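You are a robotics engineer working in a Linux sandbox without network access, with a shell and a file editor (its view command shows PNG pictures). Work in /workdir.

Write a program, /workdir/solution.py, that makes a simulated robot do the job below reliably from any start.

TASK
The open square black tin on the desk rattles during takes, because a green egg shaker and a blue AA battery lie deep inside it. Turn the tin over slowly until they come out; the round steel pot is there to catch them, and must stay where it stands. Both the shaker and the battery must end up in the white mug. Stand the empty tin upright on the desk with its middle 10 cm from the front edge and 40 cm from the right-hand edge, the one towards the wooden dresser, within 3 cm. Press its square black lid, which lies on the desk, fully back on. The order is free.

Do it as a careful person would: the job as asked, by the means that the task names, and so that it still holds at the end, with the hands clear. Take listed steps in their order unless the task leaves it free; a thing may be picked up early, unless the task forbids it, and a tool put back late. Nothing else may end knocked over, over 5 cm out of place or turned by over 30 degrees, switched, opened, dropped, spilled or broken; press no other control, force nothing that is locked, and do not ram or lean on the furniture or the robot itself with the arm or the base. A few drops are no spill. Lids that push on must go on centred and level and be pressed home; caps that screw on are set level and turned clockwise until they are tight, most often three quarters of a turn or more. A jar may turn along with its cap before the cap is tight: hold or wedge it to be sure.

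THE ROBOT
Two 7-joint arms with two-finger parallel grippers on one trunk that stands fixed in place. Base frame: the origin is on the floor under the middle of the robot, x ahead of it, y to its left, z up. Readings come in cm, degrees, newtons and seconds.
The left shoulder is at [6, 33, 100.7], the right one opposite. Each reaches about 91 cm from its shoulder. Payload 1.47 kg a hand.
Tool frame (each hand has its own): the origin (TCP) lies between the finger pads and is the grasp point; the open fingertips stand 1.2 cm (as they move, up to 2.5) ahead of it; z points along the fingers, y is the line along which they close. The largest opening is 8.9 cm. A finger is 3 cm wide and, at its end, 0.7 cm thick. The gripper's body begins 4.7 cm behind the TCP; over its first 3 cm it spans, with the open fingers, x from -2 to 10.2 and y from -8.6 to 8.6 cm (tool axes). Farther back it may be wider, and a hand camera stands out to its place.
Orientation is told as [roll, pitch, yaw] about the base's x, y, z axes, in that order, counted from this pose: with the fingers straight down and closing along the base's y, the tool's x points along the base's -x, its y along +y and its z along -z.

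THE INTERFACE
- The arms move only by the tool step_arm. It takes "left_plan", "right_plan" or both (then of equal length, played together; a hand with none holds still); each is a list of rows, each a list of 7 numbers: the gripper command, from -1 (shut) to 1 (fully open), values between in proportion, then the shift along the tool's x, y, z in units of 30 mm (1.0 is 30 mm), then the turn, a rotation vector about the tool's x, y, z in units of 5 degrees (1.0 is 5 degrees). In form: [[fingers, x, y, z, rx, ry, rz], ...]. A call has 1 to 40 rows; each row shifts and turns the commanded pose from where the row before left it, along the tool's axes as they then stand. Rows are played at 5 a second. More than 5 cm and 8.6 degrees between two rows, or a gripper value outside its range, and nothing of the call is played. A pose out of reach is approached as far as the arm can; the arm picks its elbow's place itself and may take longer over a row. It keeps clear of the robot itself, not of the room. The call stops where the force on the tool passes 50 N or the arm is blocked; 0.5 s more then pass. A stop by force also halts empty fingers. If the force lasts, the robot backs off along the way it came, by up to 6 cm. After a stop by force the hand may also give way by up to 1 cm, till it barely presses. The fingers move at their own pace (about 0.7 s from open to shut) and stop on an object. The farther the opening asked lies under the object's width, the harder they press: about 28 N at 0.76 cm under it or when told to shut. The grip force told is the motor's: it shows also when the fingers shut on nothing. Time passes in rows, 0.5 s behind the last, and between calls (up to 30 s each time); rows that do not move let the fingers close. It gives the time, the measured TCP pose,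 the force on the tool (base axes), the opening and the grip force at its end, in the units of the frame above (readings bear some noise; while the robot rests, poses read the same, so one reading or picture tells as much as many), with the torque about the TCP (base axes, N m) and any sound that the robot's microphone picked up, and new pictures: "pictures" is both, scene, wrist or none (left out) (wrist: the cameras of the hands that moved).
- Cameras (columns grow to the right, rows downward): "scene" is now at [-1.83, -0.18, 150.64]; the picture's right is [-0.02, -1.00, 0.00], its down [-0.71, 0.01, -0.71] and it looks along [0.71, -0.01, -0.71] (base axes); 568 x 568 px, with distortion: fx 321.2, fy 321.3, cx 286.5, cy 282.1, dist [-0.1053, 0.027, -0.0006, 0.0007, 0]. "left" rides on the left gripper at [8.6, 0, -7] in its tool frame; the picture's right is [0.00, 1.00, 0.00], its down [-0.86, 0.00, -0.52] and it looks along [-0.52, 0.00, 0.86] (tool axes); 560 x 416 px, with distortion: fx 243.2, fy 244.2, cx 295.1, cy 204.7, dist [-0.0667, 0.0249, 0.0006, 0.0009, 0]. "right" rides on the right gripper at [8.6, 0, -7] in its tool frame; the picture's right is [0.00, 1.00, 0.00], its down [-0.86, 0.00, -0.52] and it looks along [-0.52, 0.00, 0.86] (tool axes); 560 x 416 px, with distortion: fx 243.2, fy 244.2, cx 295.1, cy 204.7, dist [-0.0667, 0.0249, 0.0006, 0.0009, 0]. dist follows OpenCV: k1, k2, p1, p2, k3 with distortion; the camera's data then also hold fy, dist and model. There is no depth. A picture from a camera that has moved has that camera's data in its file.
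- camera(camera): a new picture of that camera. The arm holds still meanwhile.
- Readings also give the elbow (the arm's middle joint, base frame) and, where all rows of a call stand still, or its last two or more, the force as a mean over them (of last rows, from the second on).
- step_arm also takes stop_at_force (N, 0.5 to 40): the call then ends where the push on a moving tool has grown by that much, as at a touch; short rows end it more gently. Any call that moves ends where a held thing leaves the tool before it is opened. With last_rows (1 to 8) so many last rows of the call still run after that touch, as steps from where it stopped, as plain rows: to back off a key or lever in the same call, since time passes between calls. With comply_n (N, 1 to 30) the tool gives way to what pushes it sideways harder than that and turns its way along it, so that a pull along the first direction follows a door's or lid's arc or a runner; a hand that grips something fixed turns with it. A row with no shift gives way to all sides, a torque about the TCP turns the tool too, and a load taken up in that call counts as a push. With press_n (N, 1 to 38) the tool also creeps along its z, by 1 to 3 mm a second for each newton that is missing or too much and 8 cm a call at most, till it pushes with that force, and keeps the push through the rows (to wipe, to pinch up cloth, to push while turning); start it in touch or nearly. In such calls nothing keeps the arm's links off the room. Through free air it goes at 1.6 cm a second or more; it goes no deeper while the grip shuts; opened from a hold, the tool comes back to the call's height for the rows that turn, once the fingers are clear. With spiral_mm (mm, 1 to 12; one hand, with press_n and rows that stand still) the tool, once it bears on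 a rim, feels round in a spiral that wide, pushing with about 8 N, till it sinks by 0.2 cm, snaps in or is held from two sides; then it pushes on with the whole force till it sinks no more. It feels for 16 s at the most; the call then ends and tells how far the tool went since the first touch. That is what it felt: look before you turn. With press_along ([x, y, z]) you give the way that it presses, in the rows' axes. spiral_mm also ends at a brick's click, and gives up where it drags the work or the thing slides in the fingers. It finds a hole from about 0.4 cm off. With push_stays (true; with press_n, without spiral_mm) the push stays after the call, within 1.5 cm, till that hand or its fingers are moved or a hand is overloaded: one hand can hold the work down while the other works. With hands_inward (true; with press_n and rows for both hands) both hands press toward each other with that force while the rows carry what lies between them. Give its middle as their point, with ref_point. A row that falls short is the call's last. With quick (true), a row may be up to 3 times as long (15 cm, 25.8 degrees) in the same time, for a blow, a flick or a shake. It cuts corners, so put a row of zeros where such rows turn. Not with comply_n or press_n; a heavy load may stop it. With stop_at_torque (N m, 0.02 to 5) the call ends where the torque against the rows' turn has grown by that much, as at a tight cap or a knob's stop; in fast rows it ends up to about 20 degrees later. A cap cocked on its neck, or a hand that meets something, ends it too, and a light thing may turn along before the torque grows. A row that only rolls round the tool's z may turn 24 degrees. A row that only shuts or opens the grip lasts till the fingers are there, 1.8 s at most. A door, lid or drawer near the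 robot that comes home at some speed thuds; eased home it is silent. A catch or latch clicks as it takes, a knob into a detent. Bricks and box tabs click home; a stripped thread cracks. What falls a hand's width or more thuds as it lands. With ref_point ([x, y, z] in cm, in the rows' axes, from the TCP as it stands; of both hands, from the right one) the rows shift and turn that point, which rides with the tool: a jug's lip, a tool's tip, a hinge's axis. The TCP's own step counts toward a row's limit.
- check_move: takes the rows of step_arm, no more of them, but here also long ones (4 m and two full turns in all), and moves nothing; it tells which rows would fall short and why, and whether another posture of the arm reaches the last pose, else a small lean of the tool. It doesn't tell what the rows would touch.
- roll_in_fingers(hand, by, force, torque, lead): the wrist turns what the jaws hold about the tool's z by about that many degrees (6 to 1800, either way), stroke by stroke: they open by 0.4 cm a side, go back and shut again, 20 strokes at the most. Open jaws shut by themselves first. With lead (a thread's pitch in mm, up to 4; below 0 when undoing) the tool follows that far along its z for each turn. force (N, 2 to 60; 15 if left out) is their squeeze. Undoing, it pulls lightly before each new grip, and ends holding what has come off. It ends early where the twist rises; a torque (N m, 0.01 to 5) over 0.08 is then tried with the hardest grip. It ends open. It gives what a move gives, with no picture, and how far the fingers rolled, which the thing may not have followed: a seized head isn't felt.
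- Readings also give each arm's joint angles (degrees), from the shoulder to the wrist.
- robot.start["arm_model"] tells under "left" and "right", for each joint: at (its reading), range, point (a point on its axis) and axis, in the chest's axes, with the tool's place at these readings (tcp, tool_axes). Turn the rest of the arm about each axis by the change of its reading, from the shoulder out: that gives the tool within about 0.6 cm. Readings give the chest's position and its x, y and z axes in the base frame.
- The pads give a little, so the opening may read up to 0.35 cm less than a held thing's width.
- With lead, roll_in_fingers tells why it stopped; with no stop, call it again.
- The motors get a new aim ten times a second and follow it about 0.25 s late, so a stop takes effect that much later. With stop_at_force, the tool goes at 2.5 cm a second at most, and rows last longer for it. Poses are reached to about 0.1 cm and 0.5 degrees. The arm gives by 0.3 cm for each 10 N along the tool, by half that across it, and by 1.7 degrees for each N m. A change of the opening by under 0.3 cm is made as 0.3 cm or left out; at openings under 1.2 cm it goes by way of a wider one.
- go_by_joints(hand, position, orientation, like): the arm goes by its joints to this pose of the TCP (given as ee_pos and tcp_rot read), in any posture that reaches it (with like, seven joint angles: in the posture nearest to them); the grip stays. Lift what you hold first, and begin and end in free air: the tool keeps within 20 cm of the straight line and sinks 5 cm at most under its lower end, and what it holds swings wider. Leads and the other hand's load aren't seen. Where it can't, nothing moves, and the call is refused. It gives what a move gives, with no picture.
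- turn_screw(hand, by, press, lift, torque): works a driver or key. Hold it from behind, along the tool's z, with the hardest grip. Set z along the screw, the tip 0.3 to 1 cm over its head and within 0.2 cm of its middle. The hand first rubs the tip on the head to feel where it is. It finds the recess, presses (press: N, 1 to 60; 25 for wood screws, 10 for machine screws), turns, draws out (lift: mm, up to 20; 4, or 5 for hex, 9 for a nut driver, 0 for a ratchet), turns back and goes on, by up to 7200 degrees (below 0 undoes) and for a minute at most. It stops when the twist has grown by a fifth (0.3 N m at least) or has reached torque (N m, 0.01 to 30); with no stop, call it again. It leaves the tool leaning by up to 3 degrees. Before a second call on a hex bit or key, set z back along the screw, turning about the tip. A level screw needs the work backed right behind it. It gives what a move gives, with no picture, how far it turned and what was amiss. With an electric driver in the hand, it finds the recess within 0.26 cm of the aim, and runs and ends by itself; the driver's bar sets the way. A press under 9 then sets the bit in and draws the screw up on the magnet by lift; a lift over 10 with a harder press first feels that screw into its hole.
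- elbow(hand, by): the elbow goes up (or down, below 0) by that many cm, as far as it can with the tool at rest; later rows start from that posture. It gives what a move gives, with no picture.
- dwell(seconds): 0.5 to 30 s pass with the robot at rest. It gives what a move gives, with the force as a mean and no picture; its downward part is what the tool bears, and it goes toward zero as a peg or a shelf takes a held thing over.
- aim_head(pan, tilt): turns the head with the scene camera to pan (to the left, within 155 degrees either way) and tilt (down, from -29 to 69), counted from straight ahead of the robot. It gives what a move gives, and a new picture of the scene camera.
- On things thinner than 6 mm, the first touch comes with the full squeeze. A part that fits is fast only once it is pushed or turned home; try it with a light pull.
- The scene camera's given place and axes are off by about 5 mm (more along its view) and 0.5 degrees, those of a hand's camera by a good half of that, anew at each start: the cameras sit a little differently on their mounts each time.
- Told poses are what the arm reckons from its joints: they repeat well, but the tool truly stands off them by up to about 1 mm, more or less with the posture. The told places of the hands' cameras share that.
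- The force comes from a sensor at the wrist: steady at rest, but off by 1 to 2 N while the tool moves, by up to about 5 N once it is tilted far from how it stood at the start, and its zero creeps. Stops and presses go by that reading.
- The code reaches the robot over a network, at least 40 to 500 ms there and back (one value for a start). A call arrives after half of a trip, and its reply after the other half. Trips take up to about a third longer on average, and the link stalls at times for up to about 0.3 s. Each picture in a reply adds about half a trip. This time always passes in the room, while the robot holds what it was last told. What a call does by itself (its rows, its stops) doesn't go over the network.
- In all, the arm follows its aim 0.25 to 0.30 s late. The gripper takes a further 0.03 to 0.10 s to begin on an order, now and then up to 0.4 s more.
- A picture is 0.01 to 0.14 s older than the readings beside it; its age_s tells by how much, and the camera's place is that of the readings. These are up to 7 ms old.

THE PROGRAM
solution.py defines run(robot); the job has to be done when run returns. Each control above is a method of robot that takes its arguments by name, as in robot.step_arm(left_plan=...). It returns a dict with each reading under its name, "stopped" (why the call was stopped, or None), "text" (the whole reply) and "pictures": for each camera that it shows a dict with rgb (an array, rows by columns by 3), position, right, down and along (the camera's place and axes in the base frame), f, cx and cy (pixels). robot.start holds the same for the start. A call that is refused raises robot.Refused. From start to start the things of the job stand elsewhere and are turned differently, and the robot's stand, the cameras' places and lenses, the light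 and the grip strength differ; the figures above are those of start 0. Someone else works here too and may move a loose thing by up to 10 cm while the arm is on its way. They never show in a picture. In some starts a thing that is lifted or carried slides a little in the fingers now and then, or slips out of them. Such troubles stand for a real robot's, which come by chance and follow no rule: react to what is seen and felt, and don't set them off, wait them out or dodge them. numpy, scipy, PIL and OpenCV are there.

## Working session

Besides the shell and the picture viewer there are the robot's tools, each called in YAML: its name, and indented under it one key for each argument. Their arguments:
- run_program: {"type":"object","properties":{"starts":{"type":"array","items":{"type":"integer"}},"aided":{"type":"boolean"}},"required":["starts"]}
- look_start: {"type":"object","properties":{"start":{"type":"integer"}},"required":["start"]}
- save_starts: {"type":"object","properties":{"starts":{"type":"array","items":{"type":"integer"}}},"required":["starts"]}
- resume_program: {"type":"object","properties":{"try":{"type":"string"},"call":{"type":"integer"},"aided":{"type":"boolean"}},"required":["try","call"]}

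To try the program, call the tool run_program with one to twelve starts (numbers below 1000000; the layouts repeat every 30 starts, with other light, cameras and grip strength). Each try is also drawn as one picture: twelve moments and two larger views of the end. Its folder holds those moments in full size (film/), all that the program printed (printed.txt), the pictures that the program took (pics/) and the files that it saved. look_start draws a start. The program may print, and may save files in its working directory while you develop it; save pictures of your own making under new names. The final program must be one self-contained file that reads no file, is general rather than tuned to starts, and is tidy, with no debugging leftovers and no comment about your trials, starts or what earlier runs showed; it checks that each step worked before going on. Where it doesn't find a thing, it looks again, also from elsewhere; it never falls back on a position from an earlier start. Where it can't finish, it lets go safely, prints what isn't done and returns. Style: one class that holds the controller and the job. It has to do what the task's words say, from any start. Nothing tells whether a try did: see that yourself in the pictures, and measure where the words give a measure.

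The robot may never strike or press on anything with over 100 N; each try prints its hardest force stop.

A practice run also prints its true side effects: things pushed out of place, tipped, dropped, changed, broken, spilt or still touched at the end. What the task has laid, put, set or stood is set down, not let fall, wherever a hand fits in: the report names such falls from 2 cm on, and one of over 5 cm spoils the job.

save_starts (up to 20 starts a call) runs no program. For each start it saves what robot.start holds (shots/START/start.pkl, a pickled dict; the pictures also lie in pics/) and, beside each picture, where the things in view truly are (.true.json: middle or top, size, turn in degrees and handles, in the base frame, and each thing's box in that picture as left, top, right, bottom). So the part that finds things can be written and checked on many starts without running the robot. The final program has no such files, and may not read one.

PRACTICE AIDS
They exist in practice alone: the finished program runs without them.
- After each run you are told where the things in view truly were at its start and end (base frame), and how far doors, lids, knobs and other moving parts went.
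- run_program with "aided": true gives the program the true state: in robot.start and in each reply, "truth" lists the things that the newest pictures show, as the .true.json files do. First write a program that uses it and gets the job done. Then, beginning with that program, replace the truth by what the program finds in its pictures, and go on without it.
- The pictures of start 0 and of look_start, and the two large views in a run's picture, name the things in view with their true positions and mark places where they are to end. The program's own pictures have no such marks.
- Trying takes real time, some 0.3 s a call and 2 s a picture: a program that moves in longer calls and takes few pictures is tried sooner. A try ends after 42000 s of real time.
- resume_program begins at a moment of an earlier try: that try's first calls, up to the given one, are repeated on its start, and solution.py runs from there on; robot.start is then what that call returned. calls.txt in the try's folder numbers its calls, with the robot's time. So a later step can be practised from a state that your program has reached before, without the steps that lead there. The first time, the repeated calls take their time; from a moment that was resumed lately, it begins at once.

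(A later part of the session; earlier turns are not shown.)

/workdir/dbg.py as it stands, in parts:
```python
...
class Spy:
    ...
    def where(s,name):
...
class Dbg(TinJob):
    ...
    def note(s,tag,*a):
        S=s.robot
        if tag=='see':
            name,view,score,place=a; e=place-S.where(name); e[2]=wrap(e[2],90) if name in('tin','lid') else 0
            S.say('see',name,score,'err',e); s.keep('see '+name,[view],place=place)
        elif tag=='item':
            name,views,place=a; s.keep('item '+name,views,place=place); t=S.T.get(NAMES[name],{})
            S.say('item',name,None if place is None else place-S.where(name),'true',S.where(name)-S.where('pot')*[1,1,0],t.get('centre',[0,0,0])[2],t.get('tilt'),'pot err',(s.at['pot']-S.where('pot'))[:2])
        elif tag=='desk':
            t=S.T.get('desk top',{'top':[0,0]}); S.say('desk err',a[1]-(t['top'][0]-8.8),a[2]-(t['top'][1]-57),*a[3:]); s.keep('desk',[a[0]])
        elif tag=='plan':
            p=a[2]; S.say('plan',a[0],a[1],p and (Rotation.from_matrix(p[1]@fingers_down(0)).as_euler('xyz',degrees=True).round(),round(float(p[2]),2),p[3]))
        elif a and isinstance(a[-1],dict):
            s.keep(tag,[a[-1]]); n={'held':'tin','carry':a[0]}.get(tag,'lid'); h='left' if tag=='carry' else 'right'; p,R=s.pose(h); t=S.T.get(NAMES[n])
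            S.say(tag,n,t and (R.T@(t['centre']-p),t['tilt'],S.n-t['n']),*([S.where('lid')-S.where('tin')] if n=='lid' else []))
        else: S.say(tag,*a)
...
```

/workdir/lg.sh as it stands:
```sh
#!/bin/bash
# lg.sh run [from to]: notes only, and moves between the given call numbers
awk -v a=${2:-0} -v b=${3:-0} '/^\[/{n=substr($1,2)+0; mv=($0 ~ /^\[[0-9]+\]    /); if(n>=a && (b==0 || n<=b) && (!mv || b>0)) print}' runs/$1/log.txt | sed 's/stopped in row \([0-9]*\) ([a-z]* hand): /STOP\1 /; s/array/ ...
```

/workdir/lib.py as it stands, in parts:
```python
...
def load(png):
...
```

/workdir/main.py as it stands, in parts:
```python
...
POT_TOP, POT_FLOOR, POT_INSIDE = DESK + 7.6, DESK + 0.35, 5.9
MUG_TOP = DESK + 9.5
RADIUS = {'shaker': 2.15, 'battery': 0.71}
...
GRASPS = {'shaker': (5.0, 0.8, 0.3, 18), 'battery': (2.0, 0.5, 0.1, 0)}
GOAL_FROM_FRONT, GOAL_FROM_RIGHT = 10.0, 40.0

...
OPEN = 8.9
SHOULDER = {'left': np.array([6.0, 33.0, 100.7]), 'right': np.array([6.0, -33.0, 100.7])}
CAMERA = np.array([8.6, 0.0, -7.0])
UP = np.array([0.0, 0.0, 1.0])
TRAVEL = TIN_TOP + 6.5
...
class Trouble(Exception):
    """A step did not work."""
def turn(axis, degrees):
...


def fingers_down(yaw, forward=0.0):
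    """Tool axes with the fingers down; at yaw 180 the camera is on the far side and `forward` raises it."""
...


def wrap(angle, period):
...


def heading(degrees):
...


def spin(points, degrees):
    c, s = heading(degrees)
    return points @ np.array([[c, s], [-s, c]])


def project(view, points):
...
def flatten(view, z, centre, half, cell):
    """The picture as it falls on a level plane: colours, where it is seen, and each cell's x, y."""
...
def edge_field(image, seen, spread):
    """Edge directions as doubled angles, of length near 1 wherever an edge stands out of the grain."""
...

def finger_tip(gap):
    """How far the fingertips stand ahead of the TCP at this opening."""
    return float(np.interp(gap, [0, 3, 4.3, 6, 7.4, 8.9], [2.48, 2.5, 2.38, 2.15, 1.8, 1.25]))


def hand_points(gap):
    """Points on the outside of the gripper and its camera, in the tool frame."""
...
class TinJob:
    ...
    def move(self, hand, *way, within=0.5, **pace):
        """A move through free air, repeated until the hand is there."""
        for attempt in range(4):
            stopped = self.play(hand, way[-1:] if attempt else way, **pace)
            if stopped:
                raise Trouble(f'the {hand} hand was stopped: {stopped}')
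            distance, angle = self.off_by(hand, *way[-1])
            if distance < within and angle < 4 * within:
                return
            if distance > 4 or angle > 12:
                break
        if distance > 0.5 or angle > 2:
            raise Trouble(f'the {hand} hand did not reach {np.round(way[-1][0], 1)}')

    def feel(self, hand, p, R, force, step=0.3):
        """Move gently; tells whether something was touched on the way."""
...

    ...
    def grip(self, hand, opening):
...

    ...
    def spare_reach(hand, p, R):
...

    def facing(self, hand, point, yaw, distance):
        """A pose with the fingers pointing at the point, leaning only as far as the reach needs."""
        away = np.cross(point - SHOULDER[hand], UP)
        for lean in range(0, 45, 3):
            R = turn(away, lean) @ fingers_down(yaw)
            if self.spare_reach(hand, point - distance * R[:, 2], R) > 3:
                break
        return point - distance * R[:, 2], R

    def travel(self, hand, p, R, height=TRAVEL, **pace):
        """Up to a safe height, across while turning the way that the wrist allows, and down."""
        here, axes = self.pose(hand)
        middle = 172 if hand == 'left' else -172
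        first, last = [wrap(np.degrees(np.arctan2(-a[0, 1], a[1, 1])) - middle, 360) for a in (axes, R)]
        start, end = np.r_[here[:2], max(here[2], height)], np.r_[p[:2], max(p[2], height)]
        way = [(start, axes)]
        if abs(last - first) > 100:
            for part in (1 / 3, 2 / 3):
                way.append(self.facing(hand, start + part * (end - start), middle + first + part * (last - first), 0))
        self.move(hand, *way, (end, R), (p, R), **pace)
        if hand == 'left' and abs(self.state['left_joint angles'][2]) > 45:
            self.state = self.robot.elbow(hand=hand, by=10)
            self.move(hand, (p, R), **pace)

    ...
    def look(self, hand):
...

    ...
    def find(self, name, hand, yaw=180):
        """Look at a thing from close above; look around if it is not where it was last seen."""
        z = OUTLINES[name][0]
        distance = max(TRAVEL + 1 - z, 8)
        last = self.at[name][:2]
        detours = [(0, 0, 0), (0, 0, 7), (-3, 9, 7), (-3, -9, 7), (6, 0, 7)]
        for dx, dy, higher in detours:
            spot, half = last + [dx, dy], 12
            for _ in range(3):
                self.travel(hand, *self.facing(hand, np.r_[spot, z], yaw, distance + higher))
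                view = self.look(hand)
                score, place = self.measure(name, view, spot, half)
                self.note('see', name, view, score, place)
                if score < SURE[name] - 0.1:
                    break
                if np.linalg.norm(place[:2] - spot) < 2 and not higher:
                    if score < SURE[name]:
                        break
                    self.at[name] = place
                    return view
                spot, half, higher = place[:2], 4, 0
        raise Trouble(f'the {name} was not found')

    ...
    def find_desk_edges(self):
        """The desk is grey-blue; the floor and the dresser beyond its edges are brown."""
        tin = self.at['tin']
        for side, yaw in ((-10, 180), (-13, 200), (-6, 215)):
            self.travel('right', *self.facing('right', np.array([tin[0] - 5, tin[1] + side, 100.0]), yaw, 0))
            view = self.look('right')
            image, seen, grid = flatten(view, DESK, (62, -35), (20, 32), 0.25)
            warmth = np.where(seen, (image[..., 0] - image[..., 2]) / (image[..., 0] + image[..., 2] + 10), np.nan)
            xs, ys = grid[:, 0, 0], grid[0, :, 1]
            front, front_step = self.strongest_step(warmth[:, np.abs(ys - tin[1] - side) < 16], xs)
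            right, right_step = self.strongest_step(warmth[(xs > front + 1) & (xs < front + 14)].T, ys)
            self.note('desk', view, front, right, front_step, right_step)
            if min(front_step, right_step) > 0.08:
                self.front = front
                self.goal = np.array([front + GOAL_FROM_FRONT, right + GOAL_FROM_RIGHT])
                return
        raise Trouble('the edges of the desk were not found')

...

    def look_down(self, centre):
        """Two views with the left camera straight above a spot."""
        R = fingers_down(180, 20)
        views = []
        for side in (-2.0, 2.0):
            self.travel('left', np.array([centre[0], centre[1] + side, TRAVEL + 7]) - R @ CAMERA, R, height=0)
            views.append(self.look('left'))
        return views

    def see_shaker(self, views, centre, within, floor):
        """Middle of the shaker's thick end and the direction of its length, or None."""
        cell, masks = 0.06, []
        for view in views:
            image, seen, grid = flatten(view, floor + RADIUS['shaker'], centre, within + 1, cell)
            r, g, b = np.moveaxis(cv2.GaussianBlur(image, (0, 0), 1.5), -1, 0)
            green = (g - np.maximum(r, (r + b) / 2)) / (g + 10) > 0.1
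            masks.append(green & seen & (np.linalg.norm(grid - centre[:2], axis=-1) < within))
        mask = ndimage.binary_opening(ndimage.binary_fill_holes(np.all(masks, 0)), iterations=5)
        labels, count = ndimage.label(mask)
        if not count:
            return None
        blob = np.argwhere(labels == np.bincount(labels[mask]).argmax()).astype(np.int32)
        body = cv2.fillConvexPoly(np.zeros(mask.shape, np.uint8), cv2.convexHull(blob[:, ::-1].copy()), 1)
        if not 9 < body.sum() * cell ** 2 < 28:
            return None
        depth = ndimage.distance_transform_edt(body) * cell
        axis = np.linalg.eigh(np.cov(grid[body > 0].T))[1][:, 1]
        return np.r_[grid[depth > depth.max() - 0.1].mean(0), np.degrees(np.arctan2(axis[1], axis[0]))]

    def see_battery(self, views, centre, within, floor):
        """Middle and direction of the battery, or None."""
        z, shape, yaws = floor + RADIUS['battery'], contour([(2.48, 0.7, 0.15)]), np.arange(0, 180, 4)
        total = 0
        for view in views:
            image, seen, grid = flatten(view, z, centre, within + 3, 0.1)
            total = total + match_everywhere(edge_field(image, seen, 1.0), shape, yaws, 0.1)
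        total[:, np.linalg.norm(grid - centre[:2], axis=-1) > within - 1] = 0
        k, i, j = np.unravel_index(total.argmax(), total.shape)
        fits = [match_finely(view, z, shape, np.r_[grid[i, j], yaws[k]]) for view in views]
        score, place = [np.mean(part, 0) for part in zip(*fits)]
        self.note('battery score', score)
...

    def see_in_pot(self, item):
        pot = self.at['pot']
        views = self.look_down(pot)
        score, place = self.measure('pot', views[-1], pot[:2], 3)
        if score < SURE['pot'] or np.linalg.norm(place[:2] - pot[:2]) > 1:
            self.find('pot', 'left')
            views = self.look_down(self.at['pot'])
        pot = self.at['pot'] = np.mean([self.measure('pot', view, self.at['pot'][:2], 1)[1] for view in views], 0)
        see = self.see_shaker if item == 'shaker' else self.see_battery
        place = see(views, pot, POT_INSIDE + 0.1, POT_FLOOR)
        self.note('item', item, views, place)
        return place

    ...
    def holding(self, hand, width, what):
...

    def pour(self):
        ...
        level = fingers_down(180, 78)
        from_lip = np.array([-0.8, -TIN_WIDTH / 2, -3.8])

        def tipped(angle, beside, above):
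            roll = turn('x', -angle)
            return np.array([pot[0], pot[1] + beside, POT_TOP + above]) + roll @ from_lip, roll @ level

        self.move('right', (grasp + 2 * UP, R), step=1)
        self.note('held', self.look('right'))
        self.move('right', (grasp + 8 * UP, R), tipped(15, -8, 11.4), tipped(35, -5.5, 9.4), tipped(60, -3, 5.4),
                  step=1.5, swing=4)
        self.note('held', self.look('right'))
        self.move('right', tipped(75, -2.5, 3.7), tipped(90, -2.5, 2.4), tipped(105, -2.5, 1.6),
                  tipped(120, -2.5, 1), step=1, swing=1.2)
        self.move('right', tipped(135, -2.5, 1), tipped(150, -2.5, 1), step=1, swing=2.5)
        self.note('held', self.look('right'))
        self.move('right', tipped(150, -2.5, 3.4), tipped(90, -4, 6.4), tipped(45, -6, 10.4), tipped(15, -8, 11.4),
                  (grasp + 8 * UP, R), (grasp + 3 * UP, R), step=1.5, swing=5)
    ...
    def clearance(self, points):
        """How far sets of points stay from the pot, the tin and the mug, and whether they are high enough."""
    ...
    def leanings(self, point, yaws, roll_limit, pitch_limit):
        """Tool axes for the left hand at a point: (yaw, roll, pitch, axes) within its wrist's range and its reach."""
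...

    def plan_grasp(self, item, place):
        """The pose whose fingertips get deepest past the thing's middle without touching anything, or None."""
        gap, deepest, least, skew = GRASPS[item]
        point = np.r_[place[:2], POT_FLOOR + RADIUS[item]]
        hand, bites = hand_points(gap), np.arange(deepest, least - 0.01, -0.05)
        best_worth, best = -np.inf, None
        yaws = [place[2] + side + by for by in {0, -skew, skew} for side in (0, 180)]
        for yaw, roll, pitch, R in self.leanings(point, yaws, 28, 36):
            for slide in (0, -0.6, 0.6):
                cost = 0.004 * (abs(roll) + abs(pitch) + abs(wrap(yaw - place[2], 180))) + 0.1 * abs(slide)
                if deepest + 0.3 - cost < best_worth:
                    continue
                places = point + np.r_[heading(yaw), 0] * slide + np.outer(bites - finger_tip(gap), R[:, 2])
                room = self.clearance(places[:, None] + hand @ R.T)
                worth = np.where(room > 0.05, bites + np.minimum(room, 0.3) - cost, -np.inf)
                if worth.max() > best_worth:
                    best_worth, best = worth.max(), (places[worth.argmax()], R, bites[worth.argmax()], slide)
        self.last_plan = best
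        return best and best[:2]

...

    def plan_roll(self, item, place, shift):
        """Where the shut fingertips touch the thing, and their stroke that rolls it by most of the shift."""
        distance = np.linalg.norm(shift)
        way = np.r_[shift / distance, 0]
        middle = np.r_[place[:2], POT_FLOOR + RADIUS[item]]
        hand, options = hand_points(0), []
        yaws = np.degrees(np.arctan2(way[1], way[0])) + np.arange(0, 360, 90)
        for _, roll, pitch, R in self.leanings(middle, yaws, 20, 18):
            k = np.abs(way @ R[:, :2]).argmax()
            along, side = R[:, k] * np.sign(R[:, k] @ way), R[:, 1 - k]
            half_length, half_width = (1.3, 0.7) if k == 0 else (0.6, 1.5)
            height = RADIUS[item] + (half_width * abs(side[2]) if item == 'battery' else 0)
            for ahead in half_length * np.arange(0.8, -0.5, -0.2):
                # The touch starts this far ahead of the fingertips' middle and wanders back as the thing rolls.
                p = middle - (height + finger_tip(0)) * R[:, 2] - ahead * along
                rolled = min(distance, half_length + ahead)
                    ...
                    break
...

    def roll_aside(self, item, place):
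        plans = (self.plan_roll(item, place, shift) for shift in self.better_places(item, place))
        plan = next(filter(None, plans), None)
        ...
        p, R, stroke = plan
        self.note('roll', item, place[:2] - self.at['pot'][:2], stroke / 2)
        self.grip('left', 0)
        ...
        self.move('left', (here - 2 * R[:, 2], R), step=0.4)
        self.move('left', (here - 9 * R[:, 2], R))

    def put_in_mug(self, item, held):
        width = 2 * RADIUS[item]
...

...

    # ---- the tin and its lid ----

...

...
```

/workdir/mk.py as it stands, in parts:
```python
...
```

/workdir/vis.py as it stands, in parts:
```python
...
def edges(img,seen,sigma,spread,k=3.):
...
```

```bash
cd /workdir && python - <<'E'
s=open('main.py').read()
# pour path
old=s[s.index("        self.move('right', (grasp + 8 * UP, R), tipped(15"):s.index("        self.note('held', self.look('right'))\n        self.feel('right', grasp - UP")]
new='''        self.move('right', (grasp + 8 * UP, R), tipped(15, -8, 11.4), tipped(35, -5.5, 10), tipped(60, -3, 6),
                  step=1.5, swing=4)
        self.note('held', self.look('right'))
        self.move('right', tipped(75, -2.3, 4.7), tipped(90, -2.3, 3.3), tipped(105, -2.3, 2.3),
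                  tipped(120, -2.3, 2.1), step=1, swing=1.2)
        self.move('right', tipped(135, -2.3, 3.5), step=1, swing=2)
        self.note('held', self.look('right'))
        self.move('right', tipped(125, -2.3, 5.5), tipped(90, -4, 7), tipped(45, -6, 10.4), tipped(15, -8, 11.4),
                  (grasp + 8 * UP, R), (grasp + 3 * UP, R), step=1.5, swing=5)
'''
s=s.replace(old,new).replace("np.array([pot[0], pot[1] + beside,","np.array([pot[0] - 0.7, pot[1] + beside,")
# views and items
a=s.index("    def look_down("); b=s.index("    def see_in_pot(")
new='''    def look_down(self, centre):
        """Three views with the left camera above a spot."""
        R = fingers_down(180, 20)
        views = []
        for side in (180, 60, -60):
            self.travel('left', np.r_[centre[:2] + 3 * heading(side), TRAVEL + 7] - R @ CAMERA, R, height=POT_TOP + 7)
            views.append(self.look('left'))
        return views

    @staticmethod
    def see_shaker(views, centre, within, floor):
        """The middle of the shaker's thick end and the direction to its thin end, or None."""
        cell, z, masks = 0.06, floor + RADIUS['shaker'], []
        for view in views:
            image, seen, grid = flatten(view, z, centre, within + 1, cell)
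            r, g, b = np.moveaxis(cv2.GaussianBlur(image, (0, 0), 1.5), -1, 0)
            green = (g - np.maximum(r, (r + b) / 2)) / (g + 10) > 0.1
            masks.append(green & seen & (np.linalg.norm(grid - centre[:2], axis=-1) < within))
        mask = ndimage.binary_opening(ndimage.binary_fill_holes(np.sum(masks, 0) >= 2), iterations=5)
        labels, count = ndimage.label(mask)
        if not count:
            return None
        blob = np.argwhere(labels == np.bincount(labels[mask]).argmax()).astype(np.int32)
        body = cv2.fillConvexPoly(np.zeros(mask.shape, np.uint8), cv2.convexHull(blob[:, ::-1].copy()), 1)
        if not 9 < body.sum() * cell ** 2 < 28:
            return None
        depth = ndimage.distance_transform_edt(body) * cell
        middle = grid[depth > depth.max() - 0.1].mean(0)
        axis = np.linalg.eigh(np.cov(grid[body > 0].T))[1][:, 1]
        axis *= 1 if axis @ (grid[body > 0].mean(0) - middle) > 0 else -1
        return np.r_[middle, z], np.r_[axis, 0]

    def see_battery(self, views, centre, within, floor):
        """The middle and axis of the battery, lying, standing or leaning on the pot's wall, or None."""
        def placed(guesses):
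            x, y, yaw, slope = np.atleast_2d(guesses).T
            axes = np.c_[heading(yaw).T * np.cos(np.radians(slope))[:, None], np.sin(np.radians(slope))]
            return np.c_[x, y, floor + 2.5 * np.abs(axes[:, 2]) + RADIUS['battery'] * np.hypot(*axes[:, :2].T)], axes

        def score(guesses, fields):
            return np.mean([cylinder_match(view, field, *placed(guesses)) for view, field in zip(views, fields)], 0)

        ticks = np.arange(-within, within, 0.25)
        spots = np.array([spot for spot in itertools.product(ticks, ticks) if np.hypot(*spot) < within - 0.7])
        guesses = [np.c_[spots + centre[:2], np.full((len(spots), 2), pose)]
                   for pose in [(yaw, 0) for yaw in range(0, 180, 7)] + [(0, 90)]]
        for slope in range(25, 90, 8):
            out = POT_INSIDE - 2.5 * np.cos(np.radians(slope)) - RADIUS['battery'] * np.sin(np.radians(slope))
            guesses.append([[*(centre[:2] + out * heading(yaw)), yaw, slope] for yaw in range(0, 360, 3)])
        coarse, fine = [[edge_field(view['rgb'].astype(np.float32), np.ones(view['rgb'].shape[:2], bool), spread)
                         for view in views] for spread in (1.5, 0.8)]
        found = []
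        for group in guesses:
            scores = score(group, coarse)
            found.append((scores.max(), np.array(group[scores.argmax()], float)))
        results = []
        for _, guess in sorted(found, key=lambda entry: -entry[0])[:5]:
            steps = np.diag([0.15, 0.15, 4, 4])[:3 if guess[3] == 0 else 4]
            result = optimize.minimize(lambda k: -score(guess + k @ steps, fine)[0], np.zeros(len(steps)),
                                       method='Nelder-Mead',
                                       options=dict(initial_simplex=np.eye(len(steps) + 1, len(steps), -1), xatol=0.05))
            results.append((-result.fun, guess + result.x @ steps))
        best, guess = max(results, key=lambda entry: entry[0])
        self.note('battery score', best, guess[3])
        return tuple(part[0] for part in placed(guess)) if best > 0.5 else None

'''
s=s[:a]+new+s[b:]
s=s.replace('''def finger_tip(gap):''','''def cylinder_match(view, field, middles, axes, half_length=2.48, radius=0.7):
    """How well the outlines of cylinders lie on a picture's edges."""
    sight = middles - view['position']
    side = np.cross(axes, sight)
    length = np.linalg.norm(side, axis=1, keepdims=True) + 1e-9
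    side /= length
    lengthwise = length[:, 0] / np.linalg.norm(sight, axis=1)
    outward = np.cross(side, axes) * np.where((axes * sight).sum(1, keepdims=True) < 0, 1, -1)
    marks = [(middles + t * axes + k * radius * side, axes, lengthwise)
             for t in np.linspace(-2.2, 2.2, 8) for k in (-1, 1)]
    for end, (c, s) in itertools.product((-1, 1), map(heading, (-40, 0, 40))):
        marks.append((middles + end * half_length * axes + radius * (s * side + c * end * outward),
                      c * side - s * end * outward, np.full(len(axes), 0.8)))
    points, tangents, weights = map(np.array, zip(*marks))
    at = project(view, points)
    du, dv = np.moveaxis(project(view, points + 0.05 * tangents) - at, -1, 0)
    angle = 2 * np.arctan2(-dv, du)
    agree = sum(ndimage.map_coordinates(field[..., k], [at[..., 1], at[..., 0]], order=1) * part(angle)
                for k, part in enumerate((np.cos, np.sin)))
    return (agree * weights).sum(0) / (weights.sum(0) + 1)


def finger_tip(gap):''')
open('main.py','w').write(s)
E
cat > tmp/t5.py <<'E'
import sys,time,pickle; sys.path.insert(0,'/workdir')
import numpy as np, main as M
np.set_printoptions(precision=2,suppress=True,linewidth=200)
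class J(M.TinJob):
    def __init__(s): pass
    def note(s,t,*a): s.last=a
j=J()
for r in sys.argv[1:]:
  for d in pickle.load(open(f'runs/{r}/data.pkl','rb')):
    if d['tag'].startswith('item'):
        t=time.time(); T=d['truth'].get('aa cell'); b=j.see_battery(d['views'],d['at']['pot'],6,M.POT_FLOOR)
        print(r,d['tag'],np.array(j.last),b and (b[0]-T['centre'],b[1]),T['yaw'],T['tilt'],round(time.time()-t,1))
E
python tmp/t5.py 013_start1 013_start7 012_start1
```

```text
013_start1 item shaker [ 0.66 63.43] (array([-0.06, -0.17, -0.1 ]), array([-0.14, -0.42,  0.89])) 70.0 84 0.6
013_start1 item battery [ 0.66 62.4 ] (array([-0.02, -0.12, -0.11]), array([-0.14, -0.44,  0.89])) 70.0 84 0.6
013_start7 item shaker [0.66 0.  ] (array([ 0.17,  0.02, -0.04]), array([-0.47,  0.88,  0.  ])) 116.0 24 0.5
012_start1 item shaker [0.74 0.  ] (array([-0.17, -0.21, -0.04]), array([0.74, 0.67, 0.  ])) 43.0 170 0.5
012_start1 item shaker [0.72 0.  ] (array([-0.15, -0.22, -0.04]), array([0.74, 0.67, 0.  ])) 43.0 170 0.5
012_start1 item shaker [0.7 0. ] (array([-0.16, -0.17, -0.04]), array([0.74, 0.67, 0.  ])) 43.0 170 0.5
012_start1 item battery [0.74 0.  ] (array([-0.09, -0.14, -0.04]), array([0.74, 0.67, 0.  ])) 43.0 165 0.5
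```

```bash
cd /workdir && python - <<'E'
s=open('main.py').read()
def rep(a,b,cnt=1):
    global s
    assert s.count(a)>=1,a
    s=s.replace(a,b) if cnt==0 else s.replace(a,b,cnt)
def between(a,b,new):
    global s
    i=s.index(a); j=s.index(b,i); s=s[:i]+new+s[j:]
rep("        if distance > 0.5 or angle > 2:\n","        if distance > max(within, 0.5) or angle > 4 * max(within, 0.5):\n")
between("    def facing(","    def travel(",'''    def facing(self, hand, point, yaw, standoff=(0, 0, 0)):
        """A pose that has the point at `standoff` in the tool's axes, leaning only as far as the reach needs."""
        away = np.cross(point - SHOULDER[hand], UP)
        for lean in range(0, 45, 3):
            R = turn(away, lean) @ fingers_down(yaw)
            if self.spare_reach(hand, point - R @ standoff, R) > 3:
                break
        return point - R @ standoff, R

''')
rep("middle + first + part * (last - first), 0))","middle + first + part * (last - first)))")
rep("yaw, distance + higher))","yaw, (4, 0, distance + higher)))")
rep("100.0]), yaw, 0))","100.0]), yaw))")
rep('''def spin(points''','''def bearing(vector):
    return np.degrees(np.arctan2(vector[1], vector[0]))


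def spin(points''')
rep("wrap(np.degrees(np.arctan2(-a[0, 1], a[1, 1])) - middle, 360)","wrap(bearing(a[:, 1]) - 90 - middle, 360)")
between("    def plan_grasp(","    def plan_roll(",'''    def plan_grasp(self, item, middle, axis):
        """The pose whose fingertips get deepest past the thing's middle without touching anything, or None."""
        gap, deepest, least, skew = GRASPS[item]
        point, steep = middle + axis * axis[2], abs(axis[2])
        hand, bites = hand_points(gap), np.arange(deepest + steep, least + 0.4 * steep - 0.01, -0.05)
        lie = bearing(axis if steep < 0.97 else middle - self.at['pot'])
        yaws = [lie + side + by for by in {0, -skew, skew} for side in (0, 180)]
        best_worth, best = -np.inf, None
        for yaw, roll, pitch, R in self.leanings(point, yaws, 4 if steep > 0.3 else 28, 36):
            for slide in (0, -0.6, 0.6):
                cost = 0.004 * (abs(roll) + abs(pitch) + abs(wrap(yaw - lie, 180))) + 0.1 * abs(slide)
                if bites[0] + 0.3 - cost < best_worth:
                    continue
                places = point + np.r_[heading(yaw), 0] * slide + np.outer(bites - finger_tip(gap), R[:, 2])
                room = self.clearance(places[:, None] + hand @ R.T)
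                worth = np.where(room > 0.05, bites + np.minimum(room, 0.3) - cost, -np.inf)
                if worth.max() > best_worth:
                    best_worth, best = worth.max(), (places[worth.argmax()], R, bites[worth.argmax()], slide)
        self.last_plan = best
        return best and best[:2]

    def pick(self, item, middle, axis, p, R):
        """Take the thing and lift it out; gives the middles of its two round ends in the tool frame."""
        self.grip('left', GRASPS[item][0])
        self.travel('left', p - 9 * R[:, 2], R, height=POT_TOP + 7.5)
        self.move('left', (p - 4.5 * R[:, 2], R), step=1, within=0.1, stop_at_force=6)
        self.feel('left', p, R, 3)
        self.note('short', item, (p - self.pose('left')[0]) @ R)
        self.grip('left', 0)
        here, axes = self.pose('left')
        self.move('left', (here - 2 * R[:, 2], R), step=0.7)
        self.note('lifted', item, self.gap('left'))
        self.move('left', (here - 9 * R[:, 2], R), step=1.5, within=2)
        return (middle + np.outer(ENDS[item], axis) - here) @ axes * [1, 0, 1]

    def better_places(self, item, middle, axis):
        """Shifts across its length, the best first, after which the fingers would fit round the thing."""
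        offset = (middle - self.at['pot'])[:2]
        along, across = heading(bearing(axis)), heading(bearing(axis) + 90)
        if item == 'shaker':
            toward = 0.7 * heading(-25) - offset
            across *= 1 if across @ toward > 0 else -1
            shift = max(across @ toward, 1.2) * across
            yield shift + np.clip(along @ toward / 2, -0.8, 0.8) * along
            yield shift
            return
        for aside in sorted([-2.8, -2.1, 2.1, 2.8], key=lambda aside: abs(aside - across @ offset)):
            end_room = np.sqrt(POT_INSIDE ** 2 - (abs(aside) + RADIUS[item]) ** 2) - 2.5
            spot = self.at['pot'][:2] + aside * across + np.clip(along @ offset, -end_room, end_room) * along
            if abs(aside - across @ offset) > 0.5 and self.plan_grasp(item, np.r_[spot, middle[2]], axis):
                yield (aside - across @ offset) * across

''')
rep("def plan_roll(self, item, place, shift):","def plan_roll(self, item, middle, shift):")
rep("        middle = np.r_[place[:2], POT_FLOOR + RADIUS[item]]\n        hand, options","        hand, options")
rep("yaws = np.degrees(np.arctan2(way[1], way[0])) + np.arange","yaws = bearing(way) + np.arange")
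rep('''    def roll_aside(self, item, place):
        plans = (self.plan_roll(item, place, shift) for shift in self.better_places(item, place))''','''    def roll_aside(self, item, middle, axis):
        plans = (self.plan_roll(item, middle, shift) for shift in self.better_places(item, middle, axis))''')
rep("self.note('roll', item, place[:2] - self.at['pot'][:2], stroke / 2)","self.note('roll', item, middle - self.at['pot'], stroke / 2)")
rep('''        self.move('left', (here - 9 * R[:, 2], R))
''','''        self.move('left', (here - 9 * R[:, 2], R), within=3)
''')
between("    def put_in_mug(","    # ---- the tin and its lid",'''    def put_in_mug(self, item, ends):
        radius = RADIUS[item]
        self.holding('left', 2 * radius, item)
        yaw = bearing(self.pose('left')[1][:, 1]) - 90
        self.find('mug', 'left', yaw)
        R = fingers_down(yaw)
        off_centre = np.clip(0, ends[:, 0].max() + radius - 3.15, ends[:, 0].min() - radius + 3.15)
        at_rim = np.r_[self.at['mug'][:2], MUG_TOP] - R @ [off_centre, 0, ends[:, 2].max() + radius]
        self.move('left', (at_rim + 1.5 * UP, R), within=0.15, step=2)
        self.holding('left', 2 * radius, item)
        self.note('carry', item, self.look('left'))
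        self.feel('left', at_rim - 7 * UP, R, 2)
        self.note('release', item, self.pose('left')[0][2], at_rim[2] - self.pose('left')[0][2])
        self.shift('left', 0.15 * UP)
        self.grip('left', self.gap('left') + 0.5)
        self.shift('left', 7 * UP, step=1.5)
        self.grip('left', OPEN)

    def transfer(self, item):
        for _ in range(8):
            lie = self.see_in_pot(item)
            if lie is None:
                raise Trouble(f'the {item} is not in the pot')
            grasp = self.plan_grasp(item, *lie)
            self.note('plan', item, lie[0] - self.at['pot'], self.last_plan)
            if grasp is None:
                self.roll_aside(item, *lie)
            else:
                ends = self.pick(item, *lie, *grasp)
                if abs(self.gap('left') - 2 * RADIUS[item]) < 0.45:
                    return self.put_in_mug(item, ends)
            self.grip('left', OPEN)
        raise Trouble(f'the {item} could not be taken out of the pot')

''')
rep("GOAL_FROM_FRONT, GOAL","ENDS = {'shaker': (0.0, 1.1), 'battery': (-1.8, 1.8)}\nGOAL_FROM_FRONT, GOAL")
open('main.py','w').write(s)
d=open('dbg.py').read()
d=d.replace("None if place is None else place-S.where(name),'true'","place and (place[0]-t.get('centre',0),round(bearing(place[1]))),'true'")
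open('dbg.py','w').write(d)
E
python mk.py
```

```text
(no output)
```

run_program:
  starts: [7,19,3]
  aided: true

```text
start 7: the program ran to its end; ended at 289 s after 160 calls; force stops 0; side effects: none; picture: runs/014_start7/film.png
truly, at the start (base frame, cm): tea tin middle [72.0, -7.0, 81.6], turned -90.0 degrees; cleaning tank middle [69.1, 13.0, 79.8], turned 23.0 degrees; desk top top [69.5, 13.5, 76.0], turned -90.0 degrees; mug middle [66.2, 29.7, 80.7], turned 105.0 degrees; acoustic guitar d string tuning peg middle [47.9, -35.3, 112.4], turned to 0.0 degrees (shut -720.0, open 720.0); acoustic guitar a string tuning peg middle [46.9, -34.9, 108.4], turned to 0.0 degrees (shut -720.0, open 720.0); acoustic guitar low e tuning peg middle [46.0, -34.4, 104.5], turned to 0.0 degrees (shut -720.0, open 720.0); acoustic guitar g string tuning peg middle [43.5, -45.8, 112.3], turned to -0.0 degrees (shut -720.0, open 720.0); acoustic guitar b string tuning peg middle [42.5, -45.4, 108.4], turned to -0.0 degrees (shut -720.0, open 720.0); acoustic guitar high e tuning peg middle [41.6, -44.9, 104.4], turned to -0.0 degrees (shut -720.0, open 720.0)
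truly, at the end (base frame, cm): tea tin middle [71.1, -3.1, 81.6], turned -90.0 degrees; cleaning tank middle [69.1, 13.1, 79.8], turned 23.0 degrees; desk top top [69.5, 13.5, 76.0], turned -90.0 degrees; egg shaker middle [66.4, 28.1, 78.6], turned 121.0 degrees; mug middle [66.1, 29.7, 80.7], turned 105.0 degrees; aa cell middle [65.8, 27.6, 81.3], turned 166.0 degrees; lid middle [73.0, -19.0, 76.9], turned -90.0 degrees; acoustic guitar a string tuning peg middle [46.9, -34.9, 108.4], turned to 0.0 degrees (shut -720.0, open 720.0); fader controller record button middle [87.2, -7.1, 79.9], slid to -0.0 (shut 0.0, open 0.2); acoustic guitar d string tuning peg middle [47.9, -35.3, 112.4], turned to 0.0 degrees (shut -720.0, open 720.0); fader controller play button middle [86.1, -4.0, 79.8], slid to -0.0 (shut 0.0, open 0.2); computer mouse middle [89.5, -28.2, 77.7], turned -82.0 degrees; fader controller rewind button middle [86.8, -0.6, 79.9], slid to -0.0 (shut 0.0, open 0.2); click fader middle [85.5, 5.9, 80.2], slid to -0.0 (shut 0.0, open 10.0); audio interface monitor knob middle [98.1, -32.1, 79.5], turned to 120.0 degrees (shut 0.0, open 270.0); fader controller jog knob middle [100.3, -3.5, 81.8], turned to 100.0 degrees (shut 0.0, open 270.0)
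truly, parts that move: acoustic guitar d string tuning peg turns from -720 (shut) to 720 (open) degrees: 0 at the start, 0 to 0 on the way, 0 at the end; acoustic guitar a string tuning peg turns from -720 (shut) to 720 (open) degrees: 0 at the start, 0 to 0 on the way, 0 at the end; acoustic guitar low e tuning peg turns from -720 (shut) to 720 (open) degrees: 0 at the start, 0 to 0 on the way, 0 at the end; acoustic guitar g string tuning peg turns from -720 (shut) to 720 (open) degrees: -0 at the start, -0 to -0 on the way, -0 at the end; acoustic guitar b string tuning peg turns from -720 (shut) to 720 (open) degrees: -0 at the start, -0 to -0 on the way, -0 at the end; acoustic guitar high e tuning peg turns from -720 (shut) to 720 (open) degrees: -0 at the start, -0 to -0 on the way, -0 at the end; click fader slides from 0 (shut) to 100 (open) mm: -0 at the start, -0 to -0 on the way, -0 at the end; bass fader slides from 0 (shut) to 100 (open) mm: 45 at the start, 45 to 45 on the way, 45 at the end
[45] heard: thud
[160] FAILED Trouble('the lid was not found')

start 19: the program ran to its end; ended at 239 s after 121 calls; force stops 0; side effects: mug was pushed out of place; tank was pushed out of place; egg shaker is still touched; mug is still touched; picture: runs/014_start19/film.png
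truly, at the start (base frame, cm): tea tin middle [62.0, -12.0, 81.6], turned -90.0 degrees; cleaning tank middle [55.9, 2.7, 79.8], turned -89.0 degrees; desk top top [59.5, 8.5, 76.0], turned -90.0 degrees; mug middle [56.2, 25.4, 80.7], turned 103.0 degrees; acoustic guitar d string tuning peg middle [37.9, -40.3, 112.4], turned to 0.0 degrees (shut -720.0, open 720.0); acoustic guitar a string tuning peg middle [36.9, -39.9, 108.4], turned to 0.0 degrees (shut -720.0, open 720.0); acoustic guitar low e tuning peg middle [36.0, -39.4, 104.5], turned to 0.0 degrees (shut -720.0, open 720.0); acoustic guitar g string tuning peg middle [33.5, -50.8, 112.3], turned to -0.0 degrees (shut -720.0, open 720.0); acoustic guitar b string tuning peg middle [32.5, -50.3, 108.4], turned to -0.0 degrees (shut -720.0, open 720.0); acoustic guitar high e tuning peg middle [31.6, -49.9, 104.4], turned to -0.0 degrees (shut -720.0, open 720.0)
truly, at the end (base frame, cm): tea tin middle [62.1, -12.0, 81.6], turned -90.0 degrees; cleaning tank middle [64.9, 1.9, 79.8], turned -89.0 degrees; desk top top [59.5, 8.5, 76.0], turned -90.0 degrees; egg shaker middle [56.0, -1.0, 89.5], turned 105.0 degrees; mug middle [55.3, -1.0, 87.4], turned -180.0 degrees; aa cell middle [65.3, 3.7, 77.1], turned -34.0 degrees; acoustic guitar low e tuning peg middle [36.0, -39.4, 104.5], turned to 0.0 degrees (shut -720.0, open 720.0); acoustic guitar a string tuning peg middle [36.9, -39.9, 108.4], turned to 0.0 degrees (shut -720.0, open 720.0); acoustic guitar d string tuning peg middle [37.9, -40.3, 112.4], turned to 0.0 degrees (shut -720.0, open 720.0); fader controller play button middle [76.1, -8.9, 79.8], slid to -0.0 (shut 0.0, open 0.2); fader controller record button middle [77.2,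 -12.1, 79.9], slid to -0.0 (shut 0.0, open 0.2); lid middle [63.0, -24.0, 76.9], turned -90.0 degrees; desk pull-out board middle [74.0, 10.0, 71.7], slid to 0.0 (shut 0.0, open 26.0); fader controller marker button middle [80.8, -11.2, 80.3], slid to -0.0 (shut 0.0, open 0.2); acoustic guitar high e tuning peg middle [31.6, -49.9, 104.4], turned to -0.0 degrees (shut -720.0, open 720.0); fader controller middle [85.5, 3.2, 79.0], turned -88.0 degrees
truly, parts that move: acoustic guitar d string tuning peg turns from -720 (shut) to 720 (open) degrees: 0 at the start, 0 to 0 on the way, 0 at the end; acoustic guitar a string tuning peg turns from -720 (shut) to 720 (open) degrees: 0 at the start, 0 to 0 on the way, 0 at the end; acoustic guitar low e tuning peg turns from -720 (shut) to 720 (open) degrees: 0 at the start, 0 to 0 on the way, 0 at the end; acoustic guitar g string tuning peg turns from -720 (shut) to 720 (open) degrees: -0 at the start, -0 to -0 on the way, -0 at the end; acoustic guitar b string tuning peg turns from -720 (shut) to 720 (open) degrees: -0 at the start, -0 to -0 on the way, -0 at the end; acoustic guitar high e tuning peg turns from -720 (shut) to 720 (open) degrees: -0 at the start, -0 to -0 on the way, -0 at the end; fader controller new button slides from 0 (shut) to 2 (open) mm: -0 at the start, -0 to -0 on the way, -0 at the end; fader controller loop button slides from 0 (shut) to 2 (open) mm: -0 at the start, -0 to -0 on the way, -0 at the end
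[43] heard: thud
[104] MOVED mug [56.2, 25.4, 80.8] 103.0 -> [56.1, 25.4, 87.6] 103.0 0 seen 103
[106] MOVED cleaning tank [55.9, 2.7, 79.8] -89.0 -> [56.6, 0.7, 79.8] -78.0 0 seen 105
[106] MOVED mug [56.2, 25.3, 87.6] 103.0 -> [46.7, 2.8, 87.6] -180.0 20 seen 105
[108] MOVED cleaning tank [56.6, 0.7, 79.8] -78.0 -> [59.9, 1.5, 79.8] -89.0 0 seen 107
[108] MOVED mug [46.7, 2.9, 87.6] -180.0 -> [51.2, 5.4, 87.7] 180.0 20 seen 107
[110] MOVED mug [51.2, 5.4, 87.7] 180.0 -> [51.2, 0.2, 87.6] -180.0 20 seen 109
[112] MOVED mug [51.2, 0.2, 87.6] -180.0 -> [50.2, 2.9, 91.2] -180.0 0 seen 111
[114] MOVED mug [50.2, 2.9, 91.2] -180.0 -> [54.5, 1.5, 91.5] -180.0 0 seen 113
[116] MOVED mug [54.5, 1.5, 91.6] -180.0 -> [50.9, 1.6, 87.5] -180.0 20 seen 115
[118] MOVED cleaning tank [60.0, 1.5, 79.8] -88.0 -> [63.8, 2.7, 79.8] -98.0 0 seen 117
[118] MOVED mug [50.9, 1.6, 87.5] -180.0 -> [55.3, 4.1, 87.8] -180.0 20 seen 117
[120] MOVED cleaning tank [63.8, 2.7, 79.8] -98.0 -> [64.9, 1.9, 79.8] -89.0 0 seen 119
[120] MOVED mug [55.3, 4.1, 87.8] -180.0 -> [55.3, -1.0, 87.4] -180.0 20 seen 119
[121] FAILED Trouble('the battery is not in the pot')

start 3: the program ran to its end; ended at 525 s after 281 calls; force stops 0; side effects: tea tin/cap is still touched; picture: runs/014_start3/film.png
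truly, at the start (base frame, cm): tea tin middle [72.0, -12.0, 81.6], turned -90.0 degrees; cleaning tank middle [66.8, 8.7, 79.8], turned 111.0 degrees; desk top top [69.5, 8.5, 76.0], turned -90.0 degrees; mug middle [66.7, 25.6, 80.7], turned -91.0 degrees; acoustic guitar d string tuning peg middle [47.9, -40.3, 112.4], turned to 0.0 degrees (shut -720.0, open 720.0); acoustic guitar a string tuning peg middle [46.9, -39.9, 108.4], turned to 0.0 degrees (shut -720.0, open 720.0); acoustic guitar low e tuning peg middle [46.0, -39.4, 104.5], turned to 0.0 degrees (shut -720.0, open 720.0); acoustic guitar g string tuning peg middle [43.5, -50.8, 112.3], turned to -0.0 degrees (shut -720.0, open 720.0); acoustic guitar b string tuning peg middle [42.5, -50.4, 108.4], turned to -0.0 degrees (shut -720.0, open 720.0); acoustic guitar high e tuning peg middle [41.6, -49.9, 104.4], turned to -0.0 degrees (shut -720.0, open 720.0)
truly, at the end (base frame, cm): tea tin middle [70.8, -8.1, 81.6], turned -90.0 degrees; cleaning tank middle [66.7, 8.8, 79.8], turned 111.0 degrees; desk top top [69.5, 8.5, 76.0], turned -90.0 degrees; egg shaker middle [67.0, 26.9, 78.6], turned 85.0 degrees; mug middle [66.6, 25.8, 80.7], turned -91.0 degrees; aa cell middle [66.3, 28.7, 81.2], turned -60.0 degrees; lid middle [70.3, -8.0, 88.8], turned -90.0 degrees; fader controller play button middle [86.1, -9.0, 79.8], slid to -0.0 (shut 0.0, open 0.2); click fader middle [85.5, 0.9, 80.2], slid to -0.0 (shut 0.0, open 10.0); desk pull-out board middle [84.0, 10.0, 71.7], slid to 0.0 (shut 0.0, open 26.0); fader controller middle [95.5, 3.2, 79.0], turned -88.0 degrees
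truly, parts that move: acoustic guitar d string tuning peg turns from -720 (shut) to 720 (open) degrees: 0 at the start, 0 to 0 on the way, 0 at the end; acoustic guitar a string tuning peg turns from -720 (shut) to 720 (open) degrees: 0 at the start, 0 to 0 on the way, 0 at the end; acoustic guitar low e tuning peg turns from -720 (shut) to 720 (open) degrees: 0 at the start, 0 to 0 on the way, 0 at the end; acoustic guitar g string tuning peg turns from -720 (shut) to 720 (open) degrees: -0 at the start, -0 to -0 on the way, -0 at the end; acoustic guitar b string tuning peg turns from -720 (shut) to 720 (open) degrees: -0 at the start, -0 to -0 on the way, -0 at the end; acoustic guitar high e tuning peg turns from -720 (shut) to 720 (open) degrees: -0 at the start, -0 to -0 on the way, -0 at the end; click fader slides from 0 (shut) to 100 (open) mm: -0 at the start, -0 to -0 on the way, -0 at the end; bass fader slides from 0 (shut) to 100 (open) mm: 45 at the start, 45 to 45 on the way, 45 at the end
[281] FAILED Trouble('the lid does not go on')
```

```bash
cd /workdir && W=100 ./lg.sh 014_start19 88 104; ./lg.sh 014_start19 0 | grep -v 'see \|MOVED' | head -30; echo; ./lg.sh 014_start7 50 | head -60
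```

```text
[88] item shaker (([-0.12, -0.39, 0. ]), 103) true [ 0.1 0.6 10. ] 78.5 83 pot err [0.03 0.11]
[88] plan shaker [-0.05 0.1 78.5 ] (([ 0., 0., 103.]), 0.8, 0)
[89] step l [51.66 0.18 91.24] [ 0. 20. -180.] g 5.01 F [ 0.4 0.2 -0.2] q [ 50 11 -12 118 -17 36 52]
[90] step l [55.93 2.88 89.09] [ 0. -0. 103.] g 5.01 F [0.3 0.1 0.1] q [ 31 26 0 95 0 59 -46] el [ 2
[91] step l [55.81 3.01 84.39] [ -0. -0. 103.] g 5.01 F [ 0.4 0. -0.2] q [ 31 29 0 99 0 52 -46] el [
[92] step l [55.9 2.89 84.48] [ -0. -0. 103.] g 5.01 F [ 0. 0.1 -0.3] q [ 31 29 0 99 0 52 -46] el [ 
[93] step l [55.92 2.85 80.08] [ 0. -0. 103.] g 5.01 F [0.1 0. 0.3] q [ 31 33 0 100 0 48 -46] el [ 2
[93] short shaker [-0.07 0.03 0.09]
[94] step l [55.87 2.86 80.21] [ 0. 0. 103.] g 4.24 F [0.2 0.2 2.5] q [ 31 33 0 100 0 47 -46] el [ 2
[95] step l [55.9 2.9 82.13] [ 0. -0. 103.] g 4.24 F [ 0.3 0. -0.9] q [ 31 31 0 99 0 50 -46] el [ 23
[95] lifted shaker 4.24
[96] step l [55.85 2.83 89.19] [ -0. -0. 103.] g 4.24 F [ 0.2 0. -0.8] q [ 31 25 1 96 0 59 -45] el [
[97] step l [55.53 27.68 94.76] [ -0. -0. 103.] g 4.24 F [ 0.3 0.1 -0.5] q [ 13 6 -7 113 1 61 -71] e
[98] see mug 0.82 err [-0.08 0.32 0. ]
[99] step l [56.65 23.62 90.86] [ 0. 0. 103.] g 4.24 F [ 0.4 -0.1 -0.5] q [ 15 12 -5 112 2 56 -67] e
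[100] carry shaker (([-0.51, 0.04, 1.56]), 82, 0)
[101] step l [56.64 23.69 83.9 ] [ 0. 0. 103.] g 4.24 F [ 0.6 0. -0.3] q [ 15 18 -5 117 2 46 -68] el
[101] release shaker 83.9 5.46
[102] step l [56.6 23.7 84.06] [ 0. -0. 103.] g 4.24 F [ 0.1 0.3 -0.7] q [ 15 18 -5 116 2 46 -68] el
[103] step l [56.62 23.68 84.08] [ -0. -0. 103.] g 4.32 F [ 0.5 -0.2 -1.2] q [ 15 18 -5 116 2 46 -67
[104] MOVED mug [56.2, 25.4, 80.8] 103.0 -> [56.1, 25.4, 87.6] 103.0 0 seen 103
[104] step l [56.58 23.63 90.92] [ -0. -0. 103.] g 4.32 F [ 0.7 -0.1 -3.7] q [ 15 12 -5 112 1 56 -67
[14] calibrated left [-0.17 -0.3 0.33 0.1 -0.02 0.01 55.97 2.77] 0.51
[25] calibrated right [ 0.04 0.13 0.12 -0.04 0.02 -0. 62.06 -12.01] 0.48
[27] desk err 0.3 0.25 0.17 0.23
[40] held tin (([-1.71, 0.01, 1.31]), 0, 0)
[42] held tin (([-1.67, 0.01, 1.25]), 59, 0)
[43] heard: thud
[46] held tin (([-1.75, 0.03, 1.29]), 135, 0)
[48] held tin (([-1.72, -0.01, 1.25]), 0, 0)
[60] item shaker (([ 0.15, -0.33, 0. ]), 123) true [ -3.4 -0.6 -139. ] 78.5 83 pot err [0.04 0.14]
[60] plan shaker [-3.28 -1.07 78.5 ] None
[60] roll shaker [-3.28 -1.07 78.5 ] [ 2.17 0.85 -0.12]
[64] touch [-0.04 0.04 0.08]
[74] item shaker (([ 0.07, -0.22, 0. ]), 110) true [ -2.1 0. -112. ] 78.5 83 pot err [0.02 0.13]
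[74] plan shaker [-2.06 -0.36 78.5 ] None
[74] roll shaker [-2.06 -0.36 78.5 ] [2.3 0.41 0. ]
[78] touch [0.01 0. 0.08]
[88] item shaker (([-0.12, -0.39, 0. ]), 103) true [ 0.1 0.6 10. ] 78.5 83 pot err [0.03 0.11]
[88] plan shaker [-0.05 0.1 78.5 ] (([ 0., 0., 103.]), 0.8, 0)
[93] short shaker [-0.07 0.03 0.09]
[95] lifted shaker 4.24
[100] carry shaker (([-0.51, 0.04, 1.56]), 82, 0)
[101] release shaker 83.9 5.46
[121] battery score 0.34 0.0
[121] item battery None true [ 0.4 1.8 -34. ] 77.1 58 pot err [-1.94 0.2 ]
[121] FAILED Trouble('the battery is not in the pot')
[121] Traceback (most recent call last):

[50] held tin (([-1.62, -0.02, 1.23]), 0, 0)
[62] item shaker (([-0.1 , -0.02, 0.2 ]), -171) true [ 2.6 -1.9 167. ] 78.3 114 pot err [-0.02 0.15]
[62] plan shaker [ 2.53 -2.07 78.5 ] None
[62] roll shaker [ 2.53 -2.07 78.5 ] [-1.09 1.89 -0.11]
[67] touch [-0. -0.13 0.07]
[77] item shaker (([-0.02, 0.07, 0.2 ]), -151) true [ 2.1 -0.2 128. ] 78.3 114 pot err [-0.02 0.15]
[77] plan shaker [ 2.11 -0.28 78.5 ] (([ 6., 6., -150.]), 0.45, 0.6)
[81] short shaker [ 0.04 -0.01 -0. ]
[83] lifted shaker 4.23
[86] see mug 0.84 err [-0.25 0.27 0. ]
[88] carry shaker (([0.61, 0.06, 2.12]), 108, 0)
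[89] release shaker 87.1 2.42
[99] battery score 0.63 0.0
[99] item battery (([ 0.01, 0.14, -0.04]), 157) true [ 2.2 3.2 158. ] 77.1 93 pot err [0.01 0.14]
[99] plan battery [ 2.2 3.19 77.06] None
[99] roll battery [ 2.2 3.19 77.06] [-0.39 -0.92 -0.05]
[103] touch [-0.02 -0.01 0.05]
[113] battery score 0.7 0.0
[113] item battery (([ 0.06, 0.11, -0.04]), 158) true [ 1.8 2.3 158. ] 77.1 180 pot err [-0. 0.15]
[113] plan battery [ 1.86 2.25 77.06] (([-18., 0., 158.]), 0.15, 0)
[119] short battery [ 0.04 0.04 -0.04]
[121] lifted battery 1.4
[124] see mug 0.85 err [-0.12 0.32 0. ]
[126] carry battery (([-0.04, 0.02, 2.27]), 156, 0)
[127] release battery 83.95 4.56
[134] see tin 0.74 err [ 0.13 -0.06 0. ]
[140] tin down [ 0. -0.04 -0.04]
[144] see tin 0.72 err [ 0.03 0.05 -0.1 ]
[146] see tin 0.74 err [ 0.08 -0. 0.01]
[148] see lid 0.4 err [0.24 0.19 0. ]
[150] see lid 0.33 err [-7.38 -7.33 3.46]
[152] see lid 0.19 err [-14.63 -9.66 0.02]
[154] see lid 0.38 err [-7.54 1.5 1.57]
[156] see lid 0.22 err [-7.72 -4.65 1.13]
[158] see lid 0.31 err [ -7.48 -14.97 -0. ]
[160] see lid 0.25 err [-4.74 -7.38 6.61]
[160] FAILED Trouble('the lid was not found')
[160] Traceback (most recent call last):
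```

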